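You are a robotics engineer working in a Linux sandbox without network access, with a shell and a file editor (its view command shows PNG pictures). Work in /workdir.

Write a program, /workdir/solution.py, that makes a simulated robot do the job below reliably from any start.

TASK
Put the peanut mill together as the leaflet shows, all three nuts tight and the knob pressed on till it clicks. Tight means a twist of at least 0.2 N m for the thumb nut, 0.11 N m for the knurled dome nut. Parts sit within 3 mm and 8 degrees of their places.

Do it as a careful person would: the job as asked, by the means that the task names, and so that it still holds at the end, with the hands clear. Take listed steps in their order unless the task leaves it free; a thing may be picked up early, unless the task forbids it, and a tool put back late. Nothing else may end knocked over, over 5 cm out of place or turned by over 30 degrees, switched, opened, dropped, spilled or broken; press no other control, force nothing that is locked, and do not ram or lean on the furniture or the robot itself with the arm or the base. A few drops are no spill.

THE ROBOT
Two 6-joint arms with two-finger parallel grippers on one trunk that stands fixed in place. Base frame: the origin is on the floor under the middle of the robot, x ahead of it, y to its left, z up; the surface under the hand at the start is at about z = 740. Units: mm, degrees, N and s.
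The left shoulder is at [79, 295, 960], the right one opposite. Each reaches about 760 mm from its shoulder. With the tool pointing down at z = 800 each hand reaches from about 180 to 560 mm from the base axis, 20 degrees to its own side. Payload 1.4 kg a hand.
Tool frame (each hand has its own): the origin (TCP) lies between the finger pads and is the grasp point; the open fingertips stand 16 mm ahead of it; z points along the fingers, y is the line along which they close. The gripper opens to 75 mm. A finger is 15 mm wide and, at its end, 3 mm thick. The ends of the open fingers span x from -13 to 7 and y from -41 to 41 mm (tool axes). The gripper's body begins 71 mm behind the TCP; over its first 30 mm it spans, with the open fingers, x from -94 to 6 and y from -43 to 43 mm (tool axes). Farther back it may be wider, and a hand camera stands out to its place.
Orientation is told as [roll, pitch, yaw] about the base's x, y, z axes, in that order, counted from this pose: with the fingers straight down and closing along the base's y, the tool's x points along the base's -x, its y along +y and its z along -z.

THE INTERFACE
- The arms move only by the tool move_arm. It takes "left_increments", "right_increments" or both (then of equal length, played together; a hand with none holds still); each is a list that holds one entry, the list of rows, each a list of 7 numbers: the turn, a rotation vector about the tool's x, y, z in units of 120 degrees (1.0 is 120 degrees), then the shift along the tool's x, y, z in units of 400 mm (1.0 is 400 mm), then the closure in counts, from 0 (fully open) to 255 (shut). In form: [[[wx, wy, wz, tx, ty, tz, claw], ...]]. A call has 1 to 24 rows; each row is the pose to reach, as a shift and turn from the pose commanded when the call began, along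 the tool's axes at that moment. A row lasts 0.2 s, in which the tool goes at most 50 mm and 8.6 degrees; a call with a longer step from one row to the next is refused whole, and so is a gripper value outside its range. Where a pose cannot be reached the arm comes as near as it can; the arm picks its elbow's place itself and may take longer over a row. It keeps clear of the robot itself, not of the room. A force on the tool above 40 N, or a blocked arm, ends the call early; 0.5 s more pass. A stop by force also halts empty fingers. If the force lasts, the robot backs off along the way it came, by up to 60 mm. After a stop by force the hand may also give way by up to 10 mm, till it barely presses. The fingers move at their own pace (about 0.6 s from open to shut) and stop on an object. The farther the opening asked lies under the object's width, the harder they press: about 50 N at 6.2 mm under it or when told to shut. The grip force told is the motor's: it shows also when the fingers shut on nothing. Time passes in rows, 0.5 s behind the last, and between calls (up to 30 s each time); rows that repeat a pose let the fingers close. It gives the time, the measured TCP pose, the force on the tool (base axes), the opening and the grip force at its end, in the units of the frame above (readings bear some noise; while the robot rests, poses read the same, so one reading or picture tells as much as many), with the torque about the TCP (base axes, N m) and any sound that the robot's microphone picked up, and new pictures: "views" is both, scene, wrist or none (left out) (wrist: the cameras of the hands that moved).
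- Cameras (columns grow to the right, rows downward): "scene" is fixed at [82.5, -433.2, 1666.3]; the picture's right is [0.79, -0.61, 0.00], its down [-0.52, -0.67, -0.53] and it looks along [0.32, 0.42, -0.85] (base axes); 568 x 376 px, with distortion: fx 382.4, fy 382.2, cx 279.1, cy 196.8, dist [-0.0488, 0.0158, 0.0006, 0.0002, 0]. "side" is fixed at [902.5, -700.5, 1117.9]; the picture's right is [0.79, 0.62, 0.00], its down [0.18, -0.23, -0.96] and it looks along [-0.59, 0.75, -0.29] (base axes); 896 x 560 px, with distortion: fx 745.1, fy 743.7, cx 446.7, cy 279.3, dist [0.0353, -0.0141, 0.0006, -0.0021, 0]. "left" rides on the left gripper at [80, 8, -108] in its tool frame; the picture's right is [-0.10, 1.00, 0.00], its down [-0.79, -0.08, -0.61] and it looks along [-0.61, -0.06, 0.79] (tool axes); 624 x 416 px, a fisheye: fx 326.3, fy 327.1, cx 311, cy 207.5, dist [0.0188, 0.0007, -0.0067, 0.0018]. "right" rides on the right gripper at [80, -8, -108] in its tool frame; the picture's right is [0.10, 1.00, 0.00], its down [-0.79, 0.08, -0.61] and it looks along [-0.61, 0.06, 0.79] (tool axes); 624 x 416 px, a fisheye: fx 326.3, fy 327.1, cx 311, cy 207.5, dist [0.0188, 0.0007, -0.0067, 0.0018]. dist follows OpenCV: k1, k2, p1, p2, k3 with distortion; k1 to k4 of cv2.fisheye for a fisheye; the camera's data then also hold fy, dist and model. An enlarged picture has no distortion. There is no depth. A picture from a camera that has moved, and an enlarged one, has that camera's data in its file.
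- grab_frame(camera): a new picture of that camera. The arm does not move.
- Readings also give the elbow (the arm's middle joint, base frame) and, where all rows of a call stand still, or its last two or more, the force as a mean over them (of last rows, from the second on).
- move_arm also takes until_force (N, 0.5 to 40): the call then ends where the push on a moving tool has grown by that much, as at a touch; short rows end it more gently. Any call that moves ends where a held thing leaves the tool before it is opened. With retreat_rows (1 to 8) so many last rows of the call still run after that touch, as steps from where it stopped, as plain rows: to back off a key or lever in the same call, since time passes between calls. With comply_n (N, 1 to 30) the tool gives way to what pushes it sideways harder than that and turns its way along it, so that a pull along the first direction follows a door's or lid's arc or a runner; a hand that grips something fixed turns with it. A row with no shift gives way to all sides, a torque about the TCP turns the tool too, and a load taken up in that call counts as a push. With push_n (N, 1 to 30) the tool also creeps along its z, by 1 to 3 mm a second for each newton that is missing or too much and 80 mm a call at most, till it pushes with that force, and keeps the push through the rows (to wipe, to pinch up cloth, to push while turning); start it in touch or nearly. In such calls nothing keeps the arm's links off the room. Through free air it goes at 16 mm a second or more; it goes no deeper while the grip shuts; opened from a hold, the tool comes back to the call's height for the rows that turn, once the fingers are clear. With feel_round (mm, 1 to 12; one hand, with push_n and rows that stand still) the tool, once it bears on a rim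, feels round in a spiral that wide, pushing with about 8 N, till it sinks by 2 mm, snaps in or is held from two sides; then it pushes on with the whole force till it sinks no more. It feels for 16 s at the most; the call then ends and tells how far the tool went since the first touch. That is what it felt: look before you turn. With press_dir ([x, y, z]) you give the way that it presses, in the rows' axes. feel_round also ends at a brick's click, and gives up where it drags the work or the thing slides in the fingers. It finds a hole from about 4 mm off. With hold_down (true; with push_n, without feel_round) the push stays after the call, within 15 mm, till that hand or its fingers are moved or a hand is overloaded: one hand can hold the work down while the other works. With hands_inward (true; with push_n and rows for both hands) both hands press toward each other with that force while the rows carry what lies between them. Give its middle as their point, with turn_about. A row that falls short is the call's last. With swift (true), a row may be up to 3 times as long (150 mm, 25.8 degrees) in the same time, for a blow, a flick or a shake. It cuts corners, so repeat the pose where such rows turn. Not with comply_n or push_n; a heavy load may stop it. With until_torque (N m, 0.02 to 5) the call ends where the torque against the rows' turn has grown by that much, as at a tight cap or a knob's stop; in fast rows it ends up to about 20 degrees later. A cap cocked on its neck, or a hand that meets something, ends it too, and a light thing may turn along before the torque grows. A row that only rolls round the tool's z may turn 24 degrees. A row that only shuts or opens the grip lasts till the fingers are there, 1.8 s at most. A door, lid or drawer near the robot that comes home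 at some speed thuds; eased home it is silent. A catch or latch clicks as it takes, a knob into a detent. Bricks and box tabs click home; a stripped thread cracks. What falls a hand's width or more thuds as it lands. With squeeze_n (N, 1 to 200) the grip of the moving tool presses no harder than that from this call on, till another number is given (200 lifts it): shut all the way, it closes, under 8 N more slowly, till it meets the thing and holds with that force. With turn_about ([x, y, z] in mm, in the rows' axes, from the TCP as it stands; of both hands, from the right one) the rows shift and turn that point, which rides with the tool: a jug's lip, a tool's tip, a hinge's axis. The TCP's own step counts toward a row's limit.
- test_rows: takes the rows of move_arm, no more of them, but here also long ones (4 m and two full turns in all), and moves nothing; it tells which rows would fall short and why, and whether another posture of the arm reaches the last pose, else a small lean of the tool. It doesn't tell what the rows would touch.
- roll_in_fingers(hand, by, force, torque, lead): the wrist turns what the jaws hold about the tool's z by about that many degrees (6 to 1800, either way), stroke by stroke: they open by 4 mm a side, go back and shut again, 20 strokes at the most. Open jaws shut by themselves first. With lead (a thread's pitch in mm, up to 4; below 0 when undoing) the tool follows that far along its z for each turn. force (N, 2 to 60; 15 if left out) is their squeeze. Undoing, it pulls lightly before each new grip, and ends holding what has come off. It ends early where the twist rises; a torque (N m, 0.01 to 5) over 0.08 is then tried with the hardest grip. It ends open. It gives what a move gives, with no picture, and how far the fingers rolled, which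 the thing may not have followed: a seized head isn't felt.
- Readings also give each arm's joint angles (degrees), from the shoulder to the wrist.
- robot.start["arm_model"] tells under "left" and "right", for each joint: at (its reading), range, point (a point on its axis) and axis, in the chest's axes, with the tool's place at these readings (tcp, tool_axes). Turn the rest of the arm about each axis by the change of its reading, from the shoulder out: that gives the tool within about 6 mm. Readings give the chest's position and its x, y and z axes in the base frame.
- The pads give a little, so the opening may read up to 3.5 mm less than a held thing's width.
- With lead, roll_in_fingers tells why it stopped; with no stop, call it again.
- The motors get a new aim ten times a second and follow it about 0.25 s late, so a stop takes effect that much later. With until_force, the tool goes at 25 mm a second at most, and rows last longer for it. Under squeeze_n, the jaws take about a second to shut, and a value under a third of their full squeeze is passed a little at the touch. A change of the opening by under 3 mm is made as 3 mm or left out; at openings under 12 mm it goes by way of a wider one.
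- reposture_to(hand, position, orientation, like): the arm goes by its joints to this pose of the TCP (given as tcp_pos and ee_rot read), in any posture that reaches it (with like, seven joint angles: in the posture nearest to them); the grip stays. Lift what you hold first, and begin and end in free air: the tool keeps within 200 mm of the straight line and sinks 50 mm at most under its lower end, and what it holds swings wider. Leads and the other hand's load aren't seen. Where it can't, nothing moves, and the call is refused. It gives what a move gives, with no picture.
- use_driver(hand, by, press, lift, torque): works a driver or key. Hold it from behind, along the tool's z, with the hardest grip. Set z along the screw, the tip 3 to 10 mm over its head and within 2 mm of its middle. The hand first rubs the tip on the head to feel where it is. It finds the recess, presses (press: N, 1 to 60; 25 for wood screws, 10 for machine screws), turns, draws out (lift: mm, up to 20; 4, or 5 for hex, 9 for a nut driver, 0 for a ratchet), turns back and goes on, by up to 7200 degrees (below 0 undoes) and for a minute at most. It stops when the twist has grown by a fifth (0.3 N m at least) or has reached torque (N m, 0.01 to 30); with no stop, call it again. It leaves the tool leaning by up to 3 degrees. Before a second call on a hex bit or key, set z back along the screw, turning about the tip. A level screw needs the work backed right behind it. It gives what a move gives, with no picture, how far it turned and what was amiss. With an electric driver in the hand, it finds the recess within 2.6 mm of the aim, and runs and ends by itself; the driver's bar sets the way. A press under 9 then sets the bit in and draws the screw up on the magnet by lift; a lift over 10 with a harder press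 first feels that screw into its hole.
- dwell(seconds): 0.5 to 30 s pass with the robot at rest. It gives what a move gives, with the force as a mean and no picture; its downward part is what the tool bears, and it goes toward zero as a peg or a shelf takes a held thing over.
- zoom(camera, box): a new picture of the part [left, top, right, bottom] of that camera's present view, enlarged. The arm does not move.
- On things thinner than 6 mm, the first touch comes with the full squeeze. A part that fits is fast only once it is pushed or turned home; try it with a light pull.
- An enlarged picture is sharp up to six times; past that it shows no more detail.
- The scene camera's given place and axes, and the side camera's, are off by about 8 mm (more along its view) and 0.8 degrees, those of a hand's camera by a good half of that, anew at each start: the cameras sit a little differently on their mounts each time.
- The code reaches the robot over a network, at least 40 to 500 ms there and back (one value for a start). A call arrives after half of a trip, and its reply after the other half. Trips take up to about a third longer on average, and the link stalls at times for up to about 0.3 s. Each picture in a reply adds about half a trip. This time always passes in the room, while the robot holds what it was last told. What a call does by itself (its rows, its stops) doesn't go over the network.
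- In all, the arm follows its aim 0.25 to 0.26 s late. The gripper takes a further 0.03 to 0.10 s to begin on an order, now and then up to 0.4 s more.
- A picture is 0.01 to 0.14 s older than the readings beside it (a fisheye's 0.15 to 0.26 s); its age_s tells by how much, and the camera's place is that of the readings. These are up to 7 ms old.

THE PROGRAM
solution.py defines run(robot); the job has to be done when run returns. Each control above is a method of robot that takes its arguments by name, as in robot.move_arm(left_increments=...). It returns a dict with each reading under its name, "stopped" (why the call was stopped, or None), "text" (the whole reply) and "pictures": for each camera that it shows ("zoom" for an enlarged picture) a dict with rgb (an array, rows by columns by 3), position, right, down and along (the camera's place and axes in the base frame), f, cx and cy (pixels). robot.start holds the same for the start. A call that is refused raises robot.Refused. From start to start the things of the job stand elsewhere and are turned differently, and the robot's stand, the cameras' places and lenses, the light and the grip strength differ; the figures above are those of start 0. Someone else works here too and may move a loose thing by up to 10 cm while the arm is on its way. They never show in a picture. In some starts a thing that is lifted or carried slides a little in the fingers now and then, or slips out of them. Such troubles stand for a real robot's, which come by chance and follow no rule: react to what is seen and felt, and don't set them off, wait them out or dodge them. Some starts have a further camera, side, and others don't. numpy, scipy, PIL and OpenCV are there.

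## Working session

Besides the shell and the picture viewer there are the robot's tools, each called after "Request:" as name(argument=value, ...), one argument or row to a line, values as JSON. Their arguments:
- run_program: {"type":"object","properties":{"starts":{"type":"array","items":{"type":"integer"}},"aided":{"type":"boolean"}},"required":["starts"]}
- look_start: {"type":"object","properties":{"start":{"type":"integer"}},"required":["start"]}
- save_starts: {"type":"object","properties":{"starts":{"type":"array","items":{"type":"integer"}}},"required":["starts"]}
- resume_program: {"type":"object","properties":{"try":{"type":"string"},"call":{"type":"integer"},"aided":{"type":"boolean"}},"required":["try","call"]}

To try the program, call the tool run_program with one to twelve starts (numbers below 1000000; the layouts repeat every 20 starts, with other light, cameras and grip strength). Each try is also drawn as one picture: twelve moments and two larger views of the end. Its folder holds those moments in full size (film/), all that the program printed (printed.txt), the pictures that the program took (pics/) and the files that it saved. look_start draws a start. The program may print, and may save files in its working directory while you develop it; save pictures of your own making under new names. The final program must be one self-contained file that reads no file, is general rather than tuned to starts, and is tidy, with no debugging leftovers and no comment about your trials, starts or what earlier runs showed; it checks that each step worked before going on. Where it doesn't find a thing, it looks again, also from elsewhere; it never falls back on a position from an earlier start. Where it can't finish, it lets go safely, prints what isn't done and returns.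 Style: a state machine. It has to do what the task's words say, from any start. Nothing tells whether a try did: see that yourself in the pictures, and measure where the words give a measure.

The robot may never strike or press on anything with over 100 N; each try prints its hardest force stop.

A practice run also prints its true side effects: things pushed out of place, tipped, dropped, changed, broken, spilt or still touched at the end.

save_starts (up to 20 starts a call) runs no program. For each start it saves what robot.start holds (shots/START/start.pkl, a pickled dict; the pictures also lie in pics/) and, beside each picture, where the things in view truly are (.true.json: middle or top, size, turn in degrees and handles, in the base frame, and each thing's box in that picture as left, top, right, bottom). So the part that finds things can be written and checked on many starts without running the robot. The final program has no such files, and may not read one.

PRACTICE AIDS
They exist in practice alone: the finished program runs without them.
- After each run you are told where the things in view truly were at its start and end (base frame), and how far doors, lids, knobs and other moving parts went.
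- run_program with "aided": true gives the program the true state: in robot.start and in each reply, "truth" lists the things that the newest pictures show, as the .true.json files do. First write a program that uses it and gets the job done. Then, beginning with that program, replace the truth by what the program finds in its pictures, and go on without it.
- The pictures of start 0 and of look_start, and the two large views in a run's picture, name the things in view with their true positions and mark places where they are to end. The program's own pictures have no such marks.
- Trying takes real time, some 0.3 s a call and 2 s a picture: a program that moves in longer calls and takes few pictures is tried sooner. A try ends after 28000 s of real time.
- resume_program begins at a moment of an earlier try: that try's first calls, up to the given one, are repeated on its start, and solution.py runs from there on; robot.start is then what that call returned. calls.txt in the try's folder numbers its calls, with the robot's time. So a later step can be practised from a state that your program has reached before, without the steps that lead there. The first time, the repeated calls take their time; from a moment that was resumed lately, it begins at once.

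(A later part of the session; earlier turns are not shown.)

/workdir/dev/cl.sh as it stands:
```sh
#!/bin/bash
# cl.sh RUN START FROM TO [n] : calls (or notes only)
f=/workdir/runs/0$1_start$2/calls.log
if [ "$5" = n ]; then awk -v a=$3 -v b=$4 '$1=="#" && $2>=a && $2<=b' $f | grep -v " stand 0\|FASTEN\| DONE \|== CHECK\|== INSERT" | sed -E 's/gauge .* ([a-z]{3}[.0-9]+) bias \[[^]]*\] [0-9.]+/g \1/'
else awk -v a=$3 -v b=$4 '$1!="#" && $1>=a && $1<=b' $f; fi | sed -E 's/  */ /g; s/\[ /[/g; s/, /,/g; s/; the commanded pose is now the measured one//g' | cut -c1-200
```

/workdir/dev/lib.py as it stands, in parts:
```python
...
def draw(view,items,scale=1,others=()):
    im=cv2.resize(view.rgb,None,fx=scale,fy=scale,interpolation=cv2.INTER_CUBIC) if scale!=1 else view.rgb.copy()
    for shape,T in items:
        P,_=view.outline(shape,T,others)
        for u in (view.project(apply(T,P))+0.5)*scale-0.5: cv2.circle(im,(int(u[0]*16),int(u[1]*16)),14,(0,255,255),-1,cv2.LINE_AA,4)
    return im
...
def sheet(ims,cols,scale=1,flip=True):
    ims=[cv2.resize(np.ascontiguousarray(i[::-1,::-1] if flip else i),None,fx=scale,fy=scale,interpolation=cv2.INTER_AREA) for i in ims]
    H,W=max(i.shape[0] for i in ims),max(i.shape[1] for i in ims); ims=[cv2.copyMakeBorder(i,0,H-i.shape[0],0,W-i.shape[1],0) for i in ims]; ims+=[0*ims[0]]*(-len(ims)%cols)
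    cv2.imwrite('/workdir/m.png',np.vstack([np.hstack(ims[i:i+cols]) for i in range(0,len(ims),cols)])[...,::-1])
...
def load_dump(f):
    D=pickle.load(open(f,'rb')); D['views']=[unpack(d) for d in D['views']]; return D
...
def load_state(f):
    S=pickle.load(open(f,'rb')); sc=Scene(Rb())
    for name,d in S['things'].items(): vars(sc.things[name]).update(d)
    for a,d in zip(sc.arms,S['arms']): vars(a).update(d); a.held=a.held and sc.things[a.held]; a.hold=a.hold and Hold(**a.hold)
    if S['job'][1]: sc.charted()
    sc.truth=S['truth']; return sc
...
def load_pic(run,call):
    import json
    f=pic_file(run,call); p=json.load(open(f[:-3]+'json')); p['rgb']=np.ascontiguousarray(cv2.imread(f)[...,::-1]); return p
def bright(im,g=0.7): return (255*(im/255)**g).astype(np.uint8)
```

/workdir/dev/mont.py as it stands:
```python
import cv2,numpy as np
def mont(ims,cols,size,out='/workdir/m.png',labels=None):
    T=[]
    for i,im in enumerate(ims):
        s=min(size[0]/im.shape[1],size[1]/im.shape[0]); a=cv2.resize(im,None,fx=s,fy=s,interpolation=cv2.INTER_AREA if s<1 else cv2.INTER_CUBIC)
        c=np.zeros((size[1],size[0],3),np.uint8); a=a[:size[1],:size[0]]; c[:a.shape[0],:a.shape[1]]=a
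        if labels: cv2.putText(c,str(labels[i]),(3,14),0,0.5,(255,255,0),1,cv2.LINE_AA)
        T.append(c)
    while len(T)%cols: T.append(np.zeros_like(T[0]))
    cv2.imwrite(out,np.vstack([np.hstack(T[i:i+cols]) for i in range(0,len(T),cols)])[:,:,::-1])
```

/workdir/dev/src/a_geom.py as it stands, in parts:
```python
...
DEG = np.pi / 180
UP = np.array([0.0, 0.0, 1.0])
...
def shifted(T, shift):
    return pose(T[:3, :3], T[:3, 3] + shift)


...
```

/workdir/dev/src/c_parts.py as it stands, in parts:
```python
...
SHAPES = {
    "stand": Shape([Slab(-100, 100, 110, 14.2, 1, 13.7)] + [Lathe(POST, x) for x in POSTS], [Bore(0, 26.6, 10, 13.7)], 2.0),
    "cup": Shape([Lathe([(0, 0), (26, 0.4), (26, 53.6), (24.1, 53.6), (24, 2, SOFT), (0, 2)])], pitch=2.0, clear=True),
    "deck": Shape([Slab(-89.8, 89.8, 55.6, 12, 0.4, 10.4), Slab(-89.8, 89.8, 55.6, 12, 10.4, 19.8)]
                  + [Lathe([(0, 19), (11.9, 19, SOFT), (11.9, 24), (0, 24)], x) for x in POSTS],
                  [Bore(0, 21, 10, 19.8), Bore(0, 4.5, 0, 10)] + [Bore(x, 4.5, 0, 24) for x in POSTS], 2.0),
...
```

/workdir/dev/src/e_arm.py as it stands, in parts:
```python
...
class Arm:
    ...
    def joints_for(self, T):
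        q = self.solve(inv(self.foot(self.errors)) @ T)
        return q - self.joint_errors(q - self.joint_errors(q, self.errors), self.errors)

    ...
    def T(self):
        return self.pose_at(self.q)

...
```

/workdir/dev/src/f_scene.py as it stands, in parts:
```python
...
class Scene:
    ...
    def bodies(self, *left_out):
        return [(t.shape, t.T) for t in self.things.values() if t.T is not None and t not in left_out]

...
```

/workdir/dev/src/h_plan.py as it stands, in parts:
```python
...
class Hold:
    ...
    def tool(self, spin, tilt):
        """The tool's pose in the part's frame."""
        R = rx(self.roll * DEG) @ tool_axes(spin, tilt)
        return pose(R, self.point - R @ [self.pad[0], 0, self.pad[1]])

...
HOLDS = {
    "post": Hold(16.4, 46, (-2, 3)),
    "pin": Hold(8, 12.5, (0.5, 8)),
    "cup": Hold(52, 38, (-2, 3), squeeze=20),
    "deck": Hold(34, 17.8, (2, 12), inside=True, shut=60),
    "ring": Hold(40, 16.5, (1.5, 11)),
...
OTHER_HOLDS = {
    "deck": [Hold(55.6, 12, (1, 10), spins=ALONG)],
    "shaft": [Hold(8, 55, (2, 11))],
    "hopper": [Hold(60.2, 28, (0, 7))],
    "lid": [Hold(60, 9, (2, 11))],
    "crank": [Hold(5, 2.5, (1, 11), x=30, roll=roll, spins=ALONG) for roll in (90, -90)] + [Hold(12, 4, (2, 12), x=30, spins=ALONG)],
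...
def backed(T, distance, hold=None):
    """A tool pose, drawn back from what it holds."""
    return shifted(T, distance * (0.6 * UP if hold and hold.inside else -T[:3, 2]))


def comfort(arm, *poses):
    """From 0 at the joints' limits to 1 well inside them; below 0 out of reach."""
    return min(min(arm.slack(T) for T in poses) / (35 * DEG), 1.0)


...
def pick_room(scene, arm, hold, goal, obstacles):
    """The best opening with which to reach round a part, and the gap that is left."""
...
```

```bash
cd /workdir/dev; ./cl.sh 24 90 1060 1175 n | cut -c1-120 | grep -v "feel [TF]" | head -50
```

```text
# 1063 TEXT stopped in row 4 (right hand): the torque grew by the amount asked ['stopped in row 4 (right hand): the torq
# 1071 g nut.87
# 1073 g hop.98
# 1073 seated right nut True 0.95 [-0.26 -0.15 0.18] [0.78 0.56] [459,-100,848] yaw -31 tilt 0 z [840,855]
# 1073 == PICK lid t 2119 cpu 179
# 1073 plan lid right score 11.0 open 38 tilt 35 q [1. 37. 109. -4. -2. -1.] rest 0.0 
# 1077 close lid 0.94 [538.31 -298. 760.79] [542,-290,761] yaw -11 tilt 0 z [749,773]
# 1082 grip lid 20.7
# 1090 g nut.93 rel [-1.35 -4.37 72.09] lean [-0.2 -0.34] yaw -60.2 [452,-30,964] yaw 23 tilt 0 z [952,976]
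# 1095 g lid.81 rel [1.64 1.88 62.87] lean [-0.01 0.48] yaw -59.5 [454,-25,954] yaw 23 tilt 0 z [942,967]
# 1096 step aim 58.0 at [0.6 1.2 54.8] trim [0.5 -0.9 -0.5] [0.2 -0.3 -0.1]
# 1097 step aim 58.0 at [0.1 0.3 54.6] trim [0.3 -1.1 -0.5] [0.2 -0.3 -0.1]
# 1099 g lid.81 rel [-0.44 0.81 54.01] lean [-0.14 0.26] yaw -50.0 [452,-26,945] yaw 23 tilt 1 z [933,958]
# 1100 step aim 58.0 at [-0.2 0.2 54.9] trim [0.3 -1.3 -0.5] [0.2 -0.3 -0.1]
# 1101 step aim 55.5 at [0.6 -0.4 53.7] trim [0.3 -1.3 -0.5] [0.2 -0.3 -0.1]
# 1102 step aim 53.0 at [0.5 -0.4 52.4] trim [0.3 -1.3 -0.5] [0.2 -0.3 -0.1]
# 1103 step aim 50.5 at [0.2 -0.4 50. ] trim [0.3 -1.3 -0.5] [0.2 -0.3 -0.1]
# 1104 step aim 48.0 at [0.2 -0.6 47.8] trim [0.3 -1.3 -0.5] [0.2 -0.3 -0.1]
# 1105 step aim 40.0 at [0.3 -0.7 41. ] trim [0.3 -1.3 -0.5] [0.2 -0.3 -0.1]
# 1106 step aim 32.0 at [0.8 0.2 34.3] trim [0.3 -1.3 -0.5] [0.2 -0.3 -0.1]
# 1107 step aim 24.0 at [1.2 0.5 27.4] trim [0.3 -1.3 -0.5] [0.2 -0.3 -0.1]
# 1108 step aim 16.0 at [0.6 0.1 18. ] trim [0.3 -1.3 -0.5] [0.2 -0.3 -0.1]
# 1109 step aim 8.0 at [1. 0.5 10.6] trim [0.3 -1.3 -0.5] [0.2 -0.3 -0.1]
# 1110 step aim -0.0 at [2.3 1.2 5.8] trim [0.3 -1.3 -0.5] [0.2 -0.3 -0.1]
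# 1111 step aim -5.8 at [2.7 1.4 5.4] trim [0.3 -1.3 -0.5] [0.2 -0.3 -0.1]
# 1116 feel aim 1.8 at [0.7 -0.3 5.5] trim [-3.7 -0.6 -0.5] [0. 1.1 -0.2]
# 1120 g lid.84 rel [-0.8 0.25 15.26] lean [0.52 0.54] yaw -49.5 [451,-29,907] yaw 24 tilt 1 z [894,919]
# 1121 step aim 11.5 at [-1.5 -0.6 13.9] trim [-0. -1.4 3.5] [0. -0. -0.4]
# 1122 step aim 8.5 at [-1. -1.2 12.2] trim [1. -1. 3.5] [0. -0. -0.3]
# 1123 step aim 5.5 at [0.2 -0.5 12. ] trim [1. -0.5 3.5] [0. -0. -0.1]
# 1124 step aim 2.6 at [-0.2 0.8 9.6] trim [1. -1. 3.5] [0. -0. -0.2]
# 1126 g lid.83 rel [-0.69 0.63 9.48] lean [-0.22 -0.5 ] yaw -40.9 [452,-29,901] yaw 24 tilt 2 z [888,914]
# 1127 step aim 1.1 at [0.3 1. 8.8] trim [0.5 -1.4 3.5] [0. 0.1 -0.2]
# 1128 step aim -0.2 at [-0.1 0.6 7.3] trim [0.5 -1.7 3.5] [0. 0.3 -0.2]
# 1129 step aim -2.7 at [1.2 1.6 6.4] trim [0.5 -1.7 3.5] [0. 0.3 -0.2]
# 1130 step aim -5.2 at [1.8 2. 6.3] trim [0.5 -1.7 3.5] [0. 0.3 -0.2]
# 1135 feel aim -2.2 at [-0.4 -1.7 6.2] trim [-2.9 -0.7 3.5] [-0.2 1.2 -0.3]
# 1139 g lid.83 rel [-1.07 0.17 13.67] lean [0.81 0.73] yaw -40.5 [451,-31,905] yaw 24 tilt 1 z [893,917]
# 1140 step aim 12.2 at [-0.6 0.8 14.8] trim [-1.3 -1.7 3.5] [-0.2 0. -0.3]
# 1141 step aim 9.2 at [0.2 -0.9 12.8] trim [-1.3 -1.1 3.5] [-0.2 0. -0.3]
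# 1142 step aim 6.2 at [-1. -0.3 9.4] trim [-0.6 -1.3 3.5] [-0.2 0. -0.3]
# 1144 g lid.83 rel [-1.07 -1.17 8.97] lean [-0.05 -0.19] yaw -32.4 [451,-32,901] yaw 24 tilt 1 z [888,914]
# 1145 step aim 5.4 at [-0.7 -0.7 9.4] trim [0.1 -1.3 3.5] [-0.2 0. -0.3]
# 1146 step aim 4.1 at [-0.1 -0.6 9.3] trim [0.5 -1. 3.5] [-0.2 0. -0.3]
# 1147 step aim 1.6 at [0.5 0.4 8.1] trim [0.1 -1. 3.5] [-0.2 0. -0.3]
# 1148 step aim -0.9 at [0.7 0.7 7. ] trim [0.1 -1. 3.5] [-0.2 0. -0.3]
# 1149 step aim -3.4 at [0.7 0.8 6.2] trim [0.1 -1. 3.5] [-0.2 0. -0.3]
# 1154 feel aim 0.0 at [-0.2 -0.4 5.7] trim [-1.2 -0.2 3.5] [-0.2 0.6 -0.2]
# 1157 g lid.82 rel [-1.57 0.21 13.57] lean [0.79 0.54] yaw -24.8 [451,-32,905] yaw 24 tilt 1 z [893,917]
# 1158 step aim 11.7 at [-1.2 -0. 14. ] trim [-0.8 -0.7 3.5] [-0.2 -0. -0.1]
```

```bash
cd /workdir/dev; grep -E "measure deck|TROUBLE|stand 0" ../runs/024_start92/notes.log | cut -c1-160 | head -12; cat t20.py | head -40; cat lib.py | sed -n 1,80p | grep -n "^def " ; ls ../runs/024_start92 | grep -E "deck|state" | tr '\n' ' '
```

```text
# 97 measure deck 0.85 [695. 298. 761.] lean 10 yaw 72 | [705, 300, 760] yaw 73 tilt 9 z [740, 781]
# 216 stand 0.95 [492.4  -34.28] lean 0 yaw 50 | [501, -32, 798] yaw 51 tilt 0 z [740, 856]
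# 231 stand 0.93 [437.28  -9.02] lean 0 yaw 87 | [446, -7, 798] yaw 88 tilt 0 z [740, 856]
# 244 stand 0.96 [437.46  -7.76] lean 0 yaw 87 | [446, -7, 798] yaw 88 tilt 0 z [740, 856]
# 268 TROUBLE no hand can take the deck
# 273 stand 0.92 [436.28  -6.83] lean 0 yaw 88 | [446, -7, 798] yaw 88 tilt 0 z [740, 856]
# 273 TROUBLE no hand can take the deck
# 278 stand 0.83 [436.15  -9.97] lean 0 yaw 87 | [446, -7, 798] yaw 88 tilt 0 z [740, 856]
# 278 TROUBLE no hand can take the deck
# 282 stand 0.92 [436.73  -7.47] lean 0 yaw 87 | [446, -7, 798] yaw 88 tilt 0 z [740, 856]
# 282 TROUBLE no hand can take the deck
# grasp planning on the fitted layouts
from lib import *
cv2.setNumThreads(1)
class Rb:
    def __init__(s,n): s.start=pickle.load(open(f'/workdir/shots/{n%20}/start.pkl','rb'))
def scene_of(n):
    sc=Scene(Rb(n)); G=pickle.load(open(f'/tmp/gt{n}.pkl','rb'))
    for k in('left board','right board','stand'): sc.things[k].T=G[k]
    for k in SEATS: sc.things[k].T=grounded(sc,sc.things[k].shape,G[k])
    sc.charted(); return sc
if __name__=='__main__':
  for n in map(int,sys.argv[1:]):
    sc=scene_of(n); sc.stand.T=stand_goal(sc); out=[]
    for k in SEATS:
        t=sc.things[k]; t0=time.time()
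        for it in range(3):
            try: g=plan_grasp(sc,t)
            except Trouble as e: out.append(f'!!{k}'); break
            out.append(f'{k[-6:]} {g.arm.name[0]}{g.score:.0f} t{angle_between(g.tool[:3,2],-UP)/DEG:.0f}'+(f' o{g.opening-g.hold.width:.0f}' if abs(g.opening-g.hold.width)<14 else '')+(f' r{g.rest}' if g.rest>SEATS[k].rest else ''))
            if g.stopover is None: break
            lean=angle_between(g.stopover[:3,2],UP)/DEG; out[-1]+=f' STOP{lean:.0f}'
            t.T=g.stopover if lean>50 else resting(t.shape,upright(g.stopover)[:3,:3],apply(g.stopover,t.shape.middle))
        if time.time()-t0>5: out[-1]+=f' {time.time()-t0:.0f}s'
        t.T=seat_pose(sc,t); t.fitted=True
    print(n,sc.stand.T[:2,3].round(),'|'.join(out),flush=True)
8:def true_things(truth):
16:def draw(view,items,scale=1,others=()):
22:def true_views(run):
29:def load_survey(n):
38:def sheet(ims,cols,scale=1,flip=True):
42:def unpack(d):
45:def load_dump(f):
49:def load_state(f):
56:def scatter(x,y,lx,ly,S=260):
61:def pic_file(run,call):
66:def load_pic(run,call):
69:def bright(im,g=0.7): return (255*(im/255)**g).astype(np.uint8)
0097_measure_deck.pkl state_0.pkl state_197.pkl state_231.pkl state_241.pkl state_266.pkl state_268.pkl state_273.pkl state_278.pkl state_282.pkl state_56.pkl 
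```

```bash
cd /workdir/dev; cat > t31.py <<'E'
from lib import *
job=load_state('/workdir/runs/024_start92/state_268.pkl')
sc=job if isinstance(job,Scene) else job[0]
t=sc.things['deck']; a=sc.arms[0]
print(t.T.round(2)[:3], sc.between_boards)
obst=sc.bodies(t)+sc.furniture
for hold in (HOLDS['deck'],*OTHER_HOLDS['deck']):
  for tilt in (30,35,40,45,50,55,60,70,80):
    best=max(((comfort(a,t.T@hold.tool(s*DEG,tilt*DEG),backed(t.T@hold.tool(s*DEG,tilt*DEG),45,hold),shifted(t.T@hold.tool(s*DEG,tilt*DEG),30*UP)),s) for s in hold.spins))
    g=t.T@hold.tool(best[1]*DEG,tilt*DEG)
    print(hold.inside,tilt,round(best[0],2),best[1],(a.joints_for(g)/DEG).round(),pick_room(sc,a,hold,g,obst))
E
python3 t31.py; sed -n 42,56p lib.py; grep -h "plan deck" ../runs/02[34]_*/notes.log | cut -c1-110; ls ../runs/024_start92/*.jpg | grep -E "/009[5-8]"
```

```text
[[  0.31  -0.93   0.18 692.84]
 [  0.95   0.31  -0.   298.48]
 [ -0.05   0.17   0.98 748.69]] [539.17 -28.91 740.  ]
True 30 -0.32 285 [-0. 85. 13. 63.  1.  6.] (np.float64(-1.6), 18)
True 35 -0.32 285 [-0. 85. 13. 58.  2.  6.] (np.float64(4.0), 18)
True 40 -0.32 300 [-2. 85. 13. 53. -9. -7.] (np.float64(-14.625), 0.0)
True 45 -0.32 315 [ -5.  86.  13.  51. -21. -20.] (4.0, 18)
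True 50 0.45 285 [ 0. 73. 42. 25.  2.  6.] (4.0, 18)
True 55 0.88 285 [ 0. 67. 56. 12.  3.  6.] (4.0, 18)
True 60 1.0 300 [ -3.  65.  64.   2. -13.  -5.] (np.float64(-14.375), 0.0)
True 70 1.0 315 [ -8.  66.  69. -11. -32. -11.] (np.float64(-17.375), 0.0)
True 80 1.0 315 [ -9.  67.  79. -32. -35.  -6.] (np.float64(-33.18357910962095), 0.0)
False 30 -0.32 0 [ -5.  86.  13.  84. -28. -71.] (np.float64(-14.899757792594524), 0.0)
False 35 -0.32 0 [ -6.  86.  13.  83. -33. -71.] (np.float64(-12.515574995291555), 0.0)
False 40 -0.32 0 [ -7.  87.  13.  82. -38. -72.] (np.float64(-9.880530444066832), 0.0)
False 45 -0.32 0 [ -8.  87.  13.  80. -43. -72.] (np.float64(-7.014678419038428), 0.0)
False 50 -0.32 0 [-10.  88.  13.  79. -48. -73.] (np.float64(-3.939829784565741), 0.0)
False 55 -0.32 0 [-11.  89.  13.  78. -52. -73.] (np.float64(-0.6793859954014989), 0.0)
False 60 -0.32 0 [-12.  90.  13.  76. -57. -74.] (np.float64(-8.448313537713755), 0.0)
False 70 -0.32 0 [-14.  92.  13.  73. -67. -73.] (np.float64(-30.550360736349717), 0.0)
False 80 -0.32 0 [-15.  94.  13.  67. -77. -70.] (np.float64(-55.88011707536043), 0.0)
def unpack(d):
    p=dict(d['pic']); p['rgb']=cv2.imdecode(p['rgb'],1); v=View(p,Frame(d['T']),d['mount']); v.hands=[(gripper_shape(o),v.frame if i==0 else Frame(T)) for i,(o,T) in enumerate(d['hands'])]
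    return mask_hands(v) if d['masked'] else v
def load_dump(f):
    D=pickle.load(open(f,'rb')); D['views']=[unpack(d) for d in D['views']]; return D
class Rb:
    def __init__(s,n=0): s.start=pickle.load(open(f'/workdir/shots/{n%20}/start.pkl','rb'))
def load_state(f):
    S=pickle.load(open(f,'rb')); sc=Scene(Rb())
    for name,d in S['things'].items(): vars(sc.things[name]).update(d)
    for a,d in zip(sc.arms,S['arms']): vars(a).update(d); a.held=a.held and sc.things[a.held]; a.hold=a.hold and Hold(**a.hold)
    if S['job'][1]: sc.charted()
    sc.truth=S['truth']; return sc
cv2.setNumThreads(1)
def scatter(x,y,lx,ly,S=260):
# 334 plan deck left score 10.5 open 18 tilt 35 q [  6.  41. 102.   1.  13.  17.] rest 0.0 
# 301 plan deck left score 10.5 open 18 tilt 35 q [11. 52. 80. 14. 14. 18.] rest 0.0 
# 250 plan deck left score 8.1 open 18 tilt 45 q [ 1. 77. 36. 24. 19. 21.] rest 0.0 
# 261 plan deck left score 10.5 open 18 tilt 40 q [-7. 61. 64. 11.  1. -1.] rest 0.0 
# 289 plan deck left score 10.3 open 18 tilt 35 q [-0. 51. 83. 10. 10. 14.] rest 0.0 
# 293 plan deck left score 10.6 open 18 tilt 35 q [-1. 60. 64. 19.  8. 14.] rest 0.0 
# 252 plan deck left score 10.5 open 18 tilt 35 q [ 4. 47. 87. 23. 29. 58.] rest 0.0 
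# 284 plan deck left score 10.6 open 18 tilt 35 q [-14.  49.  86.  15.  20.  27.] rest 0.0 
# 281 plan deck left score 10.4 open 18 tilt 35 q [ 0. 63. 59. 23. 11. 10.] rest 0.0 
# 279 plan deck left score 10.5 open 18 tilt 35 q [  6.  41. 102.   1.  13.  17.] rest 0.0 
# 255 plan deck left score 10.5 open 18 tilt 35 q [11. 52. 80. 14. 14. 18.] rest 0.0 
# 312 plan deck left score 8.0 open 18 tilt 45 q [ 1. 77. 35. 24. 19. 21.] rest 0.0 
# 297 plan deck left score 10.5 open 18 tilt 35 q [-12.  44.  97.   3.   5.   2.] rest 0.0 
# 265 plan deck left score 10.4 open 18 tilt 40 q [-6. 60. 66. 28. 31. 45.] rest 0.0 
# 277 plan deck left score 10.5 open 18 tilt 40 q [-7. 61. 64. 11.  1. -1.] rest 0.0 
# 310 plan deck left score 10.5 open 18 tilt 35 q [ -2.  54.  75.  22.  -6. -12.] rest 0.0 
# 261 plan deck left score 9.8 open 18 tilt 35 q [-1. 66. 54. 27.  8. 13.] rest 0.0 
# 272 plan deck left score 10.5 open 18 tilt 35 q [ 4. 48. 86. 24. 29. 58.] rest 0.0 
# 256 plan deck left score 9.7 open 18 tilt 35 q [ 5. 65. 55. 26. 14. 13.] rest 0.0 
# 256 plan deck left score 8.6 open 18 tilt 35 q [-1. 72. 43. 36.  9.  8.] rest 0.0 
```

```bash
cd /workdir/dev; ./cl.sh 24 82 990 1050 n | cut -c1-150 | grep -v "step aim\|feel" | head -16;  ./cl.sh 24 82 1344 1560 n | cut -c1-150 | grep -v "step aim\|feel" | head -50
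```

```text
# 996 g nut.86
# 998 g hop.99
# 998 seated left nut True 0.96 [-0.39 0.29 0.31] [0.89 0.06] [510,69,848] yaw 137 tilt 0 z [840,855]
# 998 == PICK right nut t 2053 cpu 217
# 998 plan right nut right score 9.6 open 43 tilt 20 q [8. 38. 105. 14. -3. -5.] rest 8 
# 1002 close right nut 0.99 [485.12 -246.79 756.49] [536,-288,756] yaw -43 tilt 0 z [749,764]
# 1006 TROUBLE the fingers did not close on the right nut
# 1006 == RECOVER right nut t 2070 cpu 218
# 1014 == FIND right nut t 2082 cpu 218
# 1042 measure nut 0.98 [550. -319. 757.] lean 1 yaw -108 | [560,-315,756] yaw -42 tilt 0 z [749,764]
# 1042 == PICK right nut t 2121 cpu 226
# 1042 plan right nut right score 9.0 open 43 tilt 35 q [5. 50. 85. 27. 32. 65.] rest 8 
# 1045 close right nut 0.98 [550.08 -317.85 756.47] [560,-315,756] yaw -42 tilt 0 z [749,764]
# 1049 grip right nut 25.3
# 1344 g spa.96
# 1344 seated crank True 0.9 [0.02 0.4 0.25] [0.16 -4.44] [478,-23,918] yaw -151 tilt 3 z [905,932]
# 1344 == PICK dome t 2775 cpu 258
# 1344 plan dome right score -1.9 open 40.4 tilt 120 q [-6. 39. 118. -21. 33. 35.] rest 0.0 STOPOVER lean 90 yaw -165
# 1348 close dome 0.63 [522.52 -431.57 759.28] [619,-448,753] yaw 11 tilt 28 z [739,766]
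# 1354 TROUBLE the fingers did not close on the dome
# 1354 == RECOVER dome t 2799 cpu 260
# 1362 == FIND dome t 2812 cpu 261
# 1390 measure dome 0.83 [608. -453. 752.] lean 60 yaw -93 | [619,-448,753] yaw 11 tilt 28 z [739,766]
# 1390 == PICK dome t 2851 cpu 267
# 1390 plan dome right score 2.3 open 40.4 tilt 15 q [-21. 52. 90. -10. -16. 2.] rest 0.0 STOPOVER lean 0 yaw -165
# 1393 close dome 0.93 [602.41 -449.09 753.73] [619,-448,753] yaw 11 tilt 28 z [739,766]
# 1401 grip dome 20.6
# 1402 == SET_DOWN dome t 2876 cpu 268
# 1418 measure dome 0.81 [504. -279. 754.] lean 179 yaw -140 | [511,-280,758] yaw 19 tilt 180 z [749,767]
# 1418 == FIND dome t 2907 cpu 274
# 1446 measure dome 0.98 [502. -284. 758.] lean 179 yaw -3 | [511,-280,758] yaw 19 tilt 180 z [749,767]
# 1446 == PICK dome t 2949 cpu 279
# 1446 plan dome right score -1.1 open 40.4 tilt 150 q [19. 55. 85. 41. 29. -81.] rest 0.0 STOPOVER lean 97 yaw -62
# 1449 close dome 0.93 [500.13 -281.35 757.58] [511,-280,758] yaw 19 tilt 180 z [749,767]
# 1457 grip dome 22.7
# 1458 == SET_DOWN dome t 2975 cpu 282
# 1474 measure dome 0.97 [580. -280. 760.] lean 88 yaw 118 | [590,-278,761] yaw -61 tilt 87 z [748,773]
# 1474 == PICK dome t 3004 cpu 288
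# 1474 plan dome right score 1.6 open 34.4 tilt 90 q [9. 74. 34. 60. 13. -19.] rest 6.3 
# 1477 TROUBLE the dome is not where it was
# 1477 == RECOVER dome t 3015 cpu 289
# 1481 == FIND dome t 3022 cpu 289
# 1511 measure dome 0.96 [580. -281. 761.] lean 88 yaw 118 | [590,-278,761] yaw -61 tilt 87 z [748,773]
# 1511 == PICK dome t 3065 cpu 297
# 1511 plan dome right score 1.3 open 34.4 tilt 90 q [9. 75. 33. 62. 13. -19.] rest 6.3 
# 1514 TROUBLE the dome is not where it was
# 1514 == RECOVER dome t 3076 cpu 297
# 1519 == FIND dome t 3085 cpu 298
# 1547 measure dome 0.97 [579. -282. 761.] lean 87 yaw 118 | [590,-278,761] yaw -61 tilt 87 z [748,773]
# 1547 == PICK dome t 3125 cpu 304
# 1547 plan dome right score 2.1 open 34.4 tilt 90 q [9. 72. 40. 57. 14. -19.] rest 6.3 
# 1550 close dome 0.98 [581.23 -280.05 761.27] [590,-278,761] yaw -61 tilt 87 z [748,773]
# 1558 grip dome 22.5
```

```bash
cd /workdir/runs/024_start82; grep "measure \(dome\|crank\|knob\|hopper\)" notes.log | cut -c1-130 | head; ls | grep -E "^(1348|1393|1477|1514|1390|1418)"; sed -n 1,75p ../../dev/x_common.py | grep -n "close" 
```

```text
# 148 measure hopper 0.75 [ 741. -392.  776.] lean 0 yaw 125 | [749, -388, 774] yaw -55 tilt 0 z [749, 800]
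# 154 measure hopper 0.5 [540. -68. 765.] lean 17 yaw -111 | [749, -388, 774] yaw -55 tilt 0 z [749, 800]
# 172 measure knob 0.96 [ 545. -384.  766.] lean 0 yaw 0 | [555, -379, 768] yaw 77 tilt 0 z [749, 786]
# 184 measure crank 0.9 [ 498. -458.  758.] lean 9 yaw -125 | [508, -453, 758] yaw -125 tilt 9 z [740, 776]
# 190 measure dome 0.82 [ 607. -450.  752.] lean 68 yaw -98 | [619, -448, 753] yaw 10 tilt 28 z [739, 767]
# 196 measure dome 0.82 [ 730. -551.  756.] lean 28 yaw -103 | [619, -448, 753] yaw 10 tilt 28 z [739, 767]
# 202 measure dome 0.71 [ 449. -337.  750.] lean 52 yaw 90 | [619, -448, 753] yaw 10 tilt 28 z [739, 767]
# 208 measure dome 0.84 [ 515. -430.  758.] lean 170 yaw -22 | [619, -448, 753] yaw 10 tilt 28 z [739, 767]
# 240 measure hopper 0.93 [ 739. -393.  775.] lean 0 yaw 125 | [749, -388, 774] yaw -55 tilt 0 z [749, 800]
# 1390 measure dome 0.83 [ 608. -453.  752.] lean 60 yaw -93 | [619, -448, 753] yaw 11 tilt 28 z [739, 766]
1348_pre_dome.jpg
1390_measure_dome.pkl
1393_pre_dome.jpg
1418_measure_dome.pkl
60:@after(globals(),'close_look')
61:def _(r,sc,a,t): overlay(f'{TAP.n:04d}_pre_{t.kind}',TAP.matches); note('close',t.name,round(agreement(TAP.matches),2),t.middle,brief(TAP.truth.get(t.name)))
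```

```bash
cd /workdir/dev; sed -n 4,250p src/i_find.py
```

```text
# The leans, in degrees about their x axes, at which things may come to rest.
LEANS = {
    "cup": (0, 90, 13, 180), "deck": (0, 180, 90), "ring": (0, 22, 90), "shaft": (0, 95), "auger": (0, 90, 25),
    "seal": (0, 14), "hopper": (0, 17, -17, 87, 180), "nut": (0, 38, 20, 55, 90, 130, 155, 180),
    "lid": (0, 19, 143, 180), "spacer": (0, 28, 90), "crank": (0, 72, -72, 90, -90, 35, -35, 180),
    "dome": (0, 28, 60, 90, 150, 180), "knob": (0, 82, 20, 180),
}
# Directions to look from at one attempt after the other: degrees off the shoulder's line and off the vertical.
VIEWPOINTS = (0, 45), (14, 38), (-14, 52), (22, 55), (-22, 35)
# The agreement that proves a thing found is less where edges show poorly, and more where they lie close together.
SURE = {"deck": 0.73, "auger": 0.86}
# Lightness, redness and blueness against those of the boards, and their spreads.
BOARD_TINT = (5.12, 0.24, -0.38)
TINTS = {
    "stand": (-0.46, 0.69, 0.24, 0.3, 0.15, 0.12), "cup": (-0.25, 0.0, 0.06, 0.15, 0.05, 0.07),
    "deck": (-0.14, -0.07, 0.17, 0.2, 0.05, 0.08), "ring": (-0.8, -0.03, 0.14, 0.3, 0.07, 0.12),
    "shaft": (-0.7, -0.02, 0.1, 0.28, 0.06, 0.1), "auger": (0.05, -0.14, 0.23, 0.27, 0.06, 0.08),
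    "seal": (-0.35, -0.44, 0.65, 0.2, 0.12, 0.12), "hopper": (-0.75, 0.63, 0.11, 0.22, 0.15, 0.09),
    "nut": (-0.68, 0.14, -0.52, 0.3, 0.09, 0.2), "lid": (0.31, -0.19, 0.3, 0.22, 0.05, 0.06),
    "spacer": (-0.41, -0.59, -0.14, 0.22, 0.16, 0.08), "crank": (-0.85, -0.06, 0.22, 0.26, 0.07, 0.11),
    "dome": (-0.38, -0.01, 0.1, 0.28, 0.08, 0.11), "knob": (-0.54, 0.16, -0.16, 0.28, 0.06, 0.08),
}


def grain_of(shape):
    return max(shape.radius / 28, 1.1)


def attitudes(kind, lean):
    """Rotations that cover all headings at one lean."""
    shape, slant = SHAPES[kind], abs(np.sin(lean))
    span = np.pi if kind in ("stand", "deck", "hopper") and slant < 0.01 else 2 * np.pi
    count = 1 + int(span * shape.radius * (slant if shape.round else 1) / (3.2 * grain_of(shape)))
    return [rz(span * k / count) @ rx(lean) @ rz(spin) for k, spin in product(range(count), shape.phases[::2])]


def mask_hands(view):
    """Marks the hand in a picture as blind, which is cheaper than tracing rays past it."""
    balls = carried(inv(view.mount), gripper_balls(round(FULL_OPENING))[:-13])
    for pixel, ball in zip(view.pixels(balls[:, :3]), balls):
        cv2.circle(view.blind, pixel.round().astype(int), int((ball[3] + 2.5) * view.f / norm(ball[:3])), 1, -1)
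    view.hands = []
    return view


def tints(view, points):
    """Lightness, redness and blueness at points, and whether the picture shows them."""
    pixels = view.project(points)
    return view.sample(pixels) @ np.array([[1 / 3, 1, 0], [1 / 3, -1, -1], [1 / 3, 0, 1]]), view.shows(pixels)


def commonness(colours, seen):
    """How densely the colours that are seen crowd round each of them."""
    cell = np.array([0.08, 0.025, 0.03])
    bins = tuple(np.clip(colours / cell + [24, 40, 40], 0, [39, 79, 79]).astype(int).transpose(2, 0, 1))
    counts = np.zeros((40, 80, 80), np.float32)
    np.add.at(counts, bins, seen)
    return ndimage.gaussian_filter(counts, 1.0)[bins] / (seen.sum() + 1) / cell.prod()


class Chart:
    """The colours on a part of the table, as several pictures show them."""

    CELL = 2.0
    HEIGHTS = {"shaft": 27, "cup": 36}  # at which tall things show their colours best

    def __init__(self, views, boards, centre, reach):
        self.views, self.whites = views, []
        self.points = (shift_grid((*reach, 0), self.CELL) + [*centre[:2], TABLE]).reshape(2 * int(reach[1] / self.CELL) + 1, -1, 3)
        wood = np.array([apply(board.T, shift_grid((100, 130, 0), 8) + 9 * UP) for board in boards])
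        for view in views:
            white, shown = tints(view, wood) if boards else (None, np.zeros(1))
            self.whites.append(np.median(white[shown], axis=0) if shown.sum() > 100 else BOARD_TINT)

    def candidates(self, kind):
        """The places whose colour speaks most for a kind of thing: (likeness, point)."""
        mean, spread = np.reshape(TINTS[kind], (2, 3))
        points, total, weight = self.points + self.HEIGHTS.get(kind, 16) * UP, 0.0, 0.25
        for view, white in zip(self.views, self.whites):
            colours, seen = tints(view, points)
            trust = seen * (300 / norm(points - view.T[:3, 3], axis=-1)) ** 2
            own = np.exp(-0.5 * np.sum(((colours - white - mean) / spread) ** 2, -1)) / (15.7 * spread.prod())
            total, weight = total + trust * own / (own + 4 * commonness(colours - white, seen) + 0.3), weight + trust
        blur = np.prod((SHAPES[kind].high - SHAPES[kind].low)[:2]) ** 0.5 / 3.2 / self.CELL
        likeness = ndimage.gaussian_filter(total / weight, blur, mode="constant")
        peaks = likeness == ndimage.maximum_filter(likeness, int(4 * blur) + 3)
        peaks &= np.pad(np.ones(np.subtract(peaks.shape, 8), bool), 4)
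        return best_first(zip(likeness[peaks], points[peaks]))


def recognise(views, kind, point, lean, grain):
    """Rough matches for a kind of thing near a point, best first: (score, pose)."""
    shape = SHAPES[kind]
    poses = [resting(shape, R, point) for R in attitudes(kind, lean * DEG)]
    reach = 14 + 0.3 * np.ptp(apply(poses[0], shape.creases[0])[:, :2], axis=0).max()
    return search(views, shape, poses, (reach, reach, 12), grain, down=True)


def swivelled(shape, T, size):
    """A pose, and the ones next to it in which the shape's ends have moved sideways by up to `size` mm."""
    return [about(apply(T, shape.middle), rz(way / shape.radius)) @ T for way in np.linspace(-size, size, 5)]


def sharpened(views, shape, T, neighbours):
    """A rough match, improved step by step: (score, pose)."""
    for size in np.geomspace(3.2 * grain_of(shape), 1.8, 2 + (shape.radius > 35)):
        score, T = search(views, shape, neighbours(shape, T, size), size, np.clip(size / 4, 0.7, 1.5))[0]
    return score, T


def glance(scene, arm, target, turn, zenith, distance, radius=None):
    """Goes to look at a target, `turn` degrees off the line from the shoulder and `zenith` degrees off the vertical."""
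    target = np.array(target, float)
    look_from(scene, arm, target, heading(target - arm.shoulder) + turn * DEG, zenith * DEG, distance)
    scene.robot.dwell(seconds=0.5)
    return snap(scene, arm, target, radius, play=()) if radius else mask_hands(snap(scene, arm, play=()))


def stand_near(view, point, reach):
    """The best match for the stand within reach of a point: (score, pose)."""
    shape = SHAPES["stand"]
    poses = [pose(R, [point[0], point[1], TABLE]) for R in attitudes("stand", 0)]
    rough = search([view], shape, poses, (reach, reach, 0), 4.0, down=True)[:3]
    return best_first(search([view], shape, swivelled(shape, T, 9), (16, 16, 0), 1.8)[0] for _, T in rough)[0]


def spot_stand(view):
    """The best match for the stand in a picture of the table: (score, pose)."""
    chart = Chart([view], [], WORKPLACE, (260, 300))
    return best_first([stand_near(view, point, 60) for _, point in chart.candidates("stand")[:5]])[0]


def sight_stand(scene, arm, sightings, attempt):
    """Finds the stand, looks at it from all round, and calibrates the arms with each new sighting."""
    if not sightings:
        score, T = spot_stand(glance(scene, arm, WORKPLACE, *VIEWPOINTS[attempt % len(VIEWPOINTS)], 400))
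        if score < 0.15:
            raise Trouble("the stand is not to be seen")
        scene.stand.T = T
    for turn, zenith, distance in (0, 45, 330), (35, 45, 300), (20, 60, 280), (-20, 60, 280), (-35, 45, 300), (0, 32, 300):
        doubt = 45 if any(s.arm is arm for s in sightings) else 90
        view = glance(scene, arm, apply(scene.stand.T, 35 * UP), turn, zenith, distance, 90 + doubt)
        sighting = Sighting(arm, view, scene.stand, doubt)
        if sighting.agreement > 0.7:
            sightings.append(sighting)
            scene.stand.T = calibrate_arms(scene.arms, sightings)
        elif not sightings:
            raise Trouble("what looked like the stand is not it")
    if sum(s.arm is arm and gap(s.stand_pose(), scene.stand.T)[0] < 6 for s in sightings) < 5:
        raise Trouble(f"the {arm.name} camera's views of the stand do not agree")


def find_board(views, board, side):
    poses = [pose(rz(yaw * DEG), WORKPLACE + [0, 300 * side, 0]) for yaw in range(-135, -44, 3)]
    frame = Frame(search(views, board.shape, poses, (160, 160, 0), 4.0, down=True)[0][1], np.array([0, 0, 4]) * DEG, [8, 8, 0])
    if agreement(fit(views, [(board.shape, frame)], (6, 3, 2))) < 0.42:
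        raise Trouble(f"the {board.name} is not to be seen")
    board.T = frame.T


def survey(scene, arm, attempt):
    """Charts an arm's half of the table, from other places and farther out at each attempt."""
    board, (turn, zenith) = scene.things[arm.name + " board"], VIEWPOINTS[attempt % len(VIEWPOINTS)]
    views = [glance(scene, arm, WORKPLACE + [-70, y * arm.side, 0], turn, zenith - 12, 340) for y in (170, 300, 430)]
    find_board(views, board, arm.side)
    wide = 1 + 0.5 * min(attempt, 2)
    for x, y in (-1, 1), (1, 1), (1, -1), (-1, -1):
        target = board.T[:3, 3] + [80 * x, 100 * y * arm.side * wide, 0]
        views.append(glance(scene, arm, target, -turn - 20 * y * arm.side, 38 + 5 * x, 320))
    return Chart(views, [board], board.T[:3, 3] + [10, 0, 0], (195 + 50 * (wide - 1), 230 * wide))


def suspects(scene, chart, thing):
    """The free places on a chart where a thing may be, the likeliest first."""
    def free(point):
        spots = [(shape, apply(inv(T), point)) for shape, T in scene.bodies(*scene.boards)]
        return all(shape.distance(spot) > 1 and norm(spot - shape.middle) > 14 for shape, spot in spots)

    peaks = [(likeness, point) for likeness, point in chart.candidates(thing.kind)[:40] if free(point)]
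    return [point for likeness, point in peaks if likeness > 0.4 * peaks[0][0]]


def grounded(scene, shape, T):
    """A measured pose, set level if it nearly is, and onto the table or board if it nearly rests there."""
    if abs(T[2, 2]) > np.cos(2.5 * DEG):
        T = about(apply(T, shape.middle), turn_onto(T[:3, 2], UP * T[2, 2] + 1e-6)) @ T
    points = apply(T, shape.rim)
    height = room(np.c_[points, np.zeros(len(points))], [(board.shape, board.T) for board in scene.boards if board.T is not None])
    return shifted(T, -height * UP) if height < 3 else T


def measure(views, kind, point, others):
    """The pose of a thing near a point that fits enlarged pictures best: (agreement, pose)."""
    shape, reckoned, results = SHAPES[kind], [view.frame.T for view in views], []
    usual, *rivals = [match for lean in LEANS[kind] for match in recognise(views, kind, point, lean, max(shape.radius / 30, 0.6))[:2]]
    for rank, (_, rough) in enumerate([usual] + best_first(rivals)[:7]):
        for neighbours in (swivelled, nudged):
            for view, place in zip(views, reckoned):
                view.frame.__init__(place, *PLAY)
            score, T = refined(views, shape, sharpened(views, shape, rough, neighbours)[1], (2.5, 1.5, 1), others)
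            edges = sum(len(view.outline(shape, T)[0]) for view in views)
            results.append((edges * (score - 0.6) if score > 0.6 else score - 1, score, T))
        if rank > 1 and best_first(results)[0][1] > 0.9:
            break
    return best_first(results)[0][1:]


def inspect(scene, arm, thing, point, attempt=0):
    """Measures a thing near a point from two sides. Returns whether it is there."""
    turn, zenith = VIEWPOINTS[attempt % len(VIEWPOINTS)]
    first = 32 * np.sign(wrap(heading(arm.T[:, 1]) - np.pi / 2 - heading(point - arm.shoulder)) + 1e-6)
    views = [glance(scene, arm, point, turn + aside, zenith, 320, 1.3 * thing.shape.radius + 28) for aside in (first, -first)]
    score, T = measure(views, thing.kind, point, scene.bodies(thing, *scene.boards))
    thing.T = grounded(scene, thing.shape, T) if score > SURE.get(thing.kind, 0.83) else None
    return thing.T is not None


def find_things(scene, arm, things, attempt):
    """Looks for things on an arm's half of the table."""
    scene.park()
    chart = survey(scene, arm, attempt)
    for thing in things:
        for point in suspects(scene, chart, thing)[:5]:
            if inspect(scene, arm, thing, point, attempt):
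                break


def locate_stand(scene, arm, moved=False):
    """Checks where the stand is, with all that is on it, and looks round for it if it has moved."""
    stand, mill = scene.stand, scene.mill
    for tried, (turn, zenith) in enumerate(VIEWPOINTS):
        view = glance(scene, arm, apply(stand.T, 40 * UP), turn - 10 * arm.side, zenith + 8, 400, 240 if moved else 150)
        if moved:
            T = stand_near(view, stand_near(view, stand.middle, 130)[1][:3, 3], 20)[1]
            T = T if T[:, 0] @ stand.T[:, 0] > 0 else T @ pose(rz(np.pi))
        else:
            T = search([view], stand.shape, [stand.T], (15, 15, 0), 2.0, scene.bodies(stand))[0][1]
        view.frame.__init__(view.frame.T, *PLAY)
        base = Frame(T, np.array([0, 0, 4]) * DEG, [8, 8, 0])
        placed = [(thing.shape, Frame(T @ inv(stand.T) @ thing.T, parent=base)) for thing in mill]
        if agreement(fit([view], placed, (6, 3, 1.5), scene.bodies(*mill)), placed[0][1]) > (0.83 - 0.03 * tried if moved else 0.78):
            for thing, (_, frame) in zip(mill, placed):
                thing.T = frame.T
            return
        moved = True
    raise Trouble("the stand is not where it was")
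```

```bash
cd /workdir/dev; cat > t31.py <<'E'
from lib import *
ims=[]
for f in ('0190','0208','1390','1418'):
    D=load_dump(f'/workdir/runs/024_start82/{f}_measure_dome.pkl')
    for v in D['views']:
        im=draw(v,[(SHAPES['dome'],D['result'][1])]); ims.append(cv2.resize(bright(im),(380,380)))
for f in ('1348','1393'): ims.append(cv2.resize(cv2.imread(f'/workdir/runs/024_start82/{f}_pre_dome.jpg')[:,:,::-1],(380,380)))
for c in (1477,1514): ims.append(cv2.resize(bright(load_pic('024_start82',c)['rgb']),(380,380)))
sheet(ims,4)
E
python3 t31.py && echo ok
```

```text
ok
```

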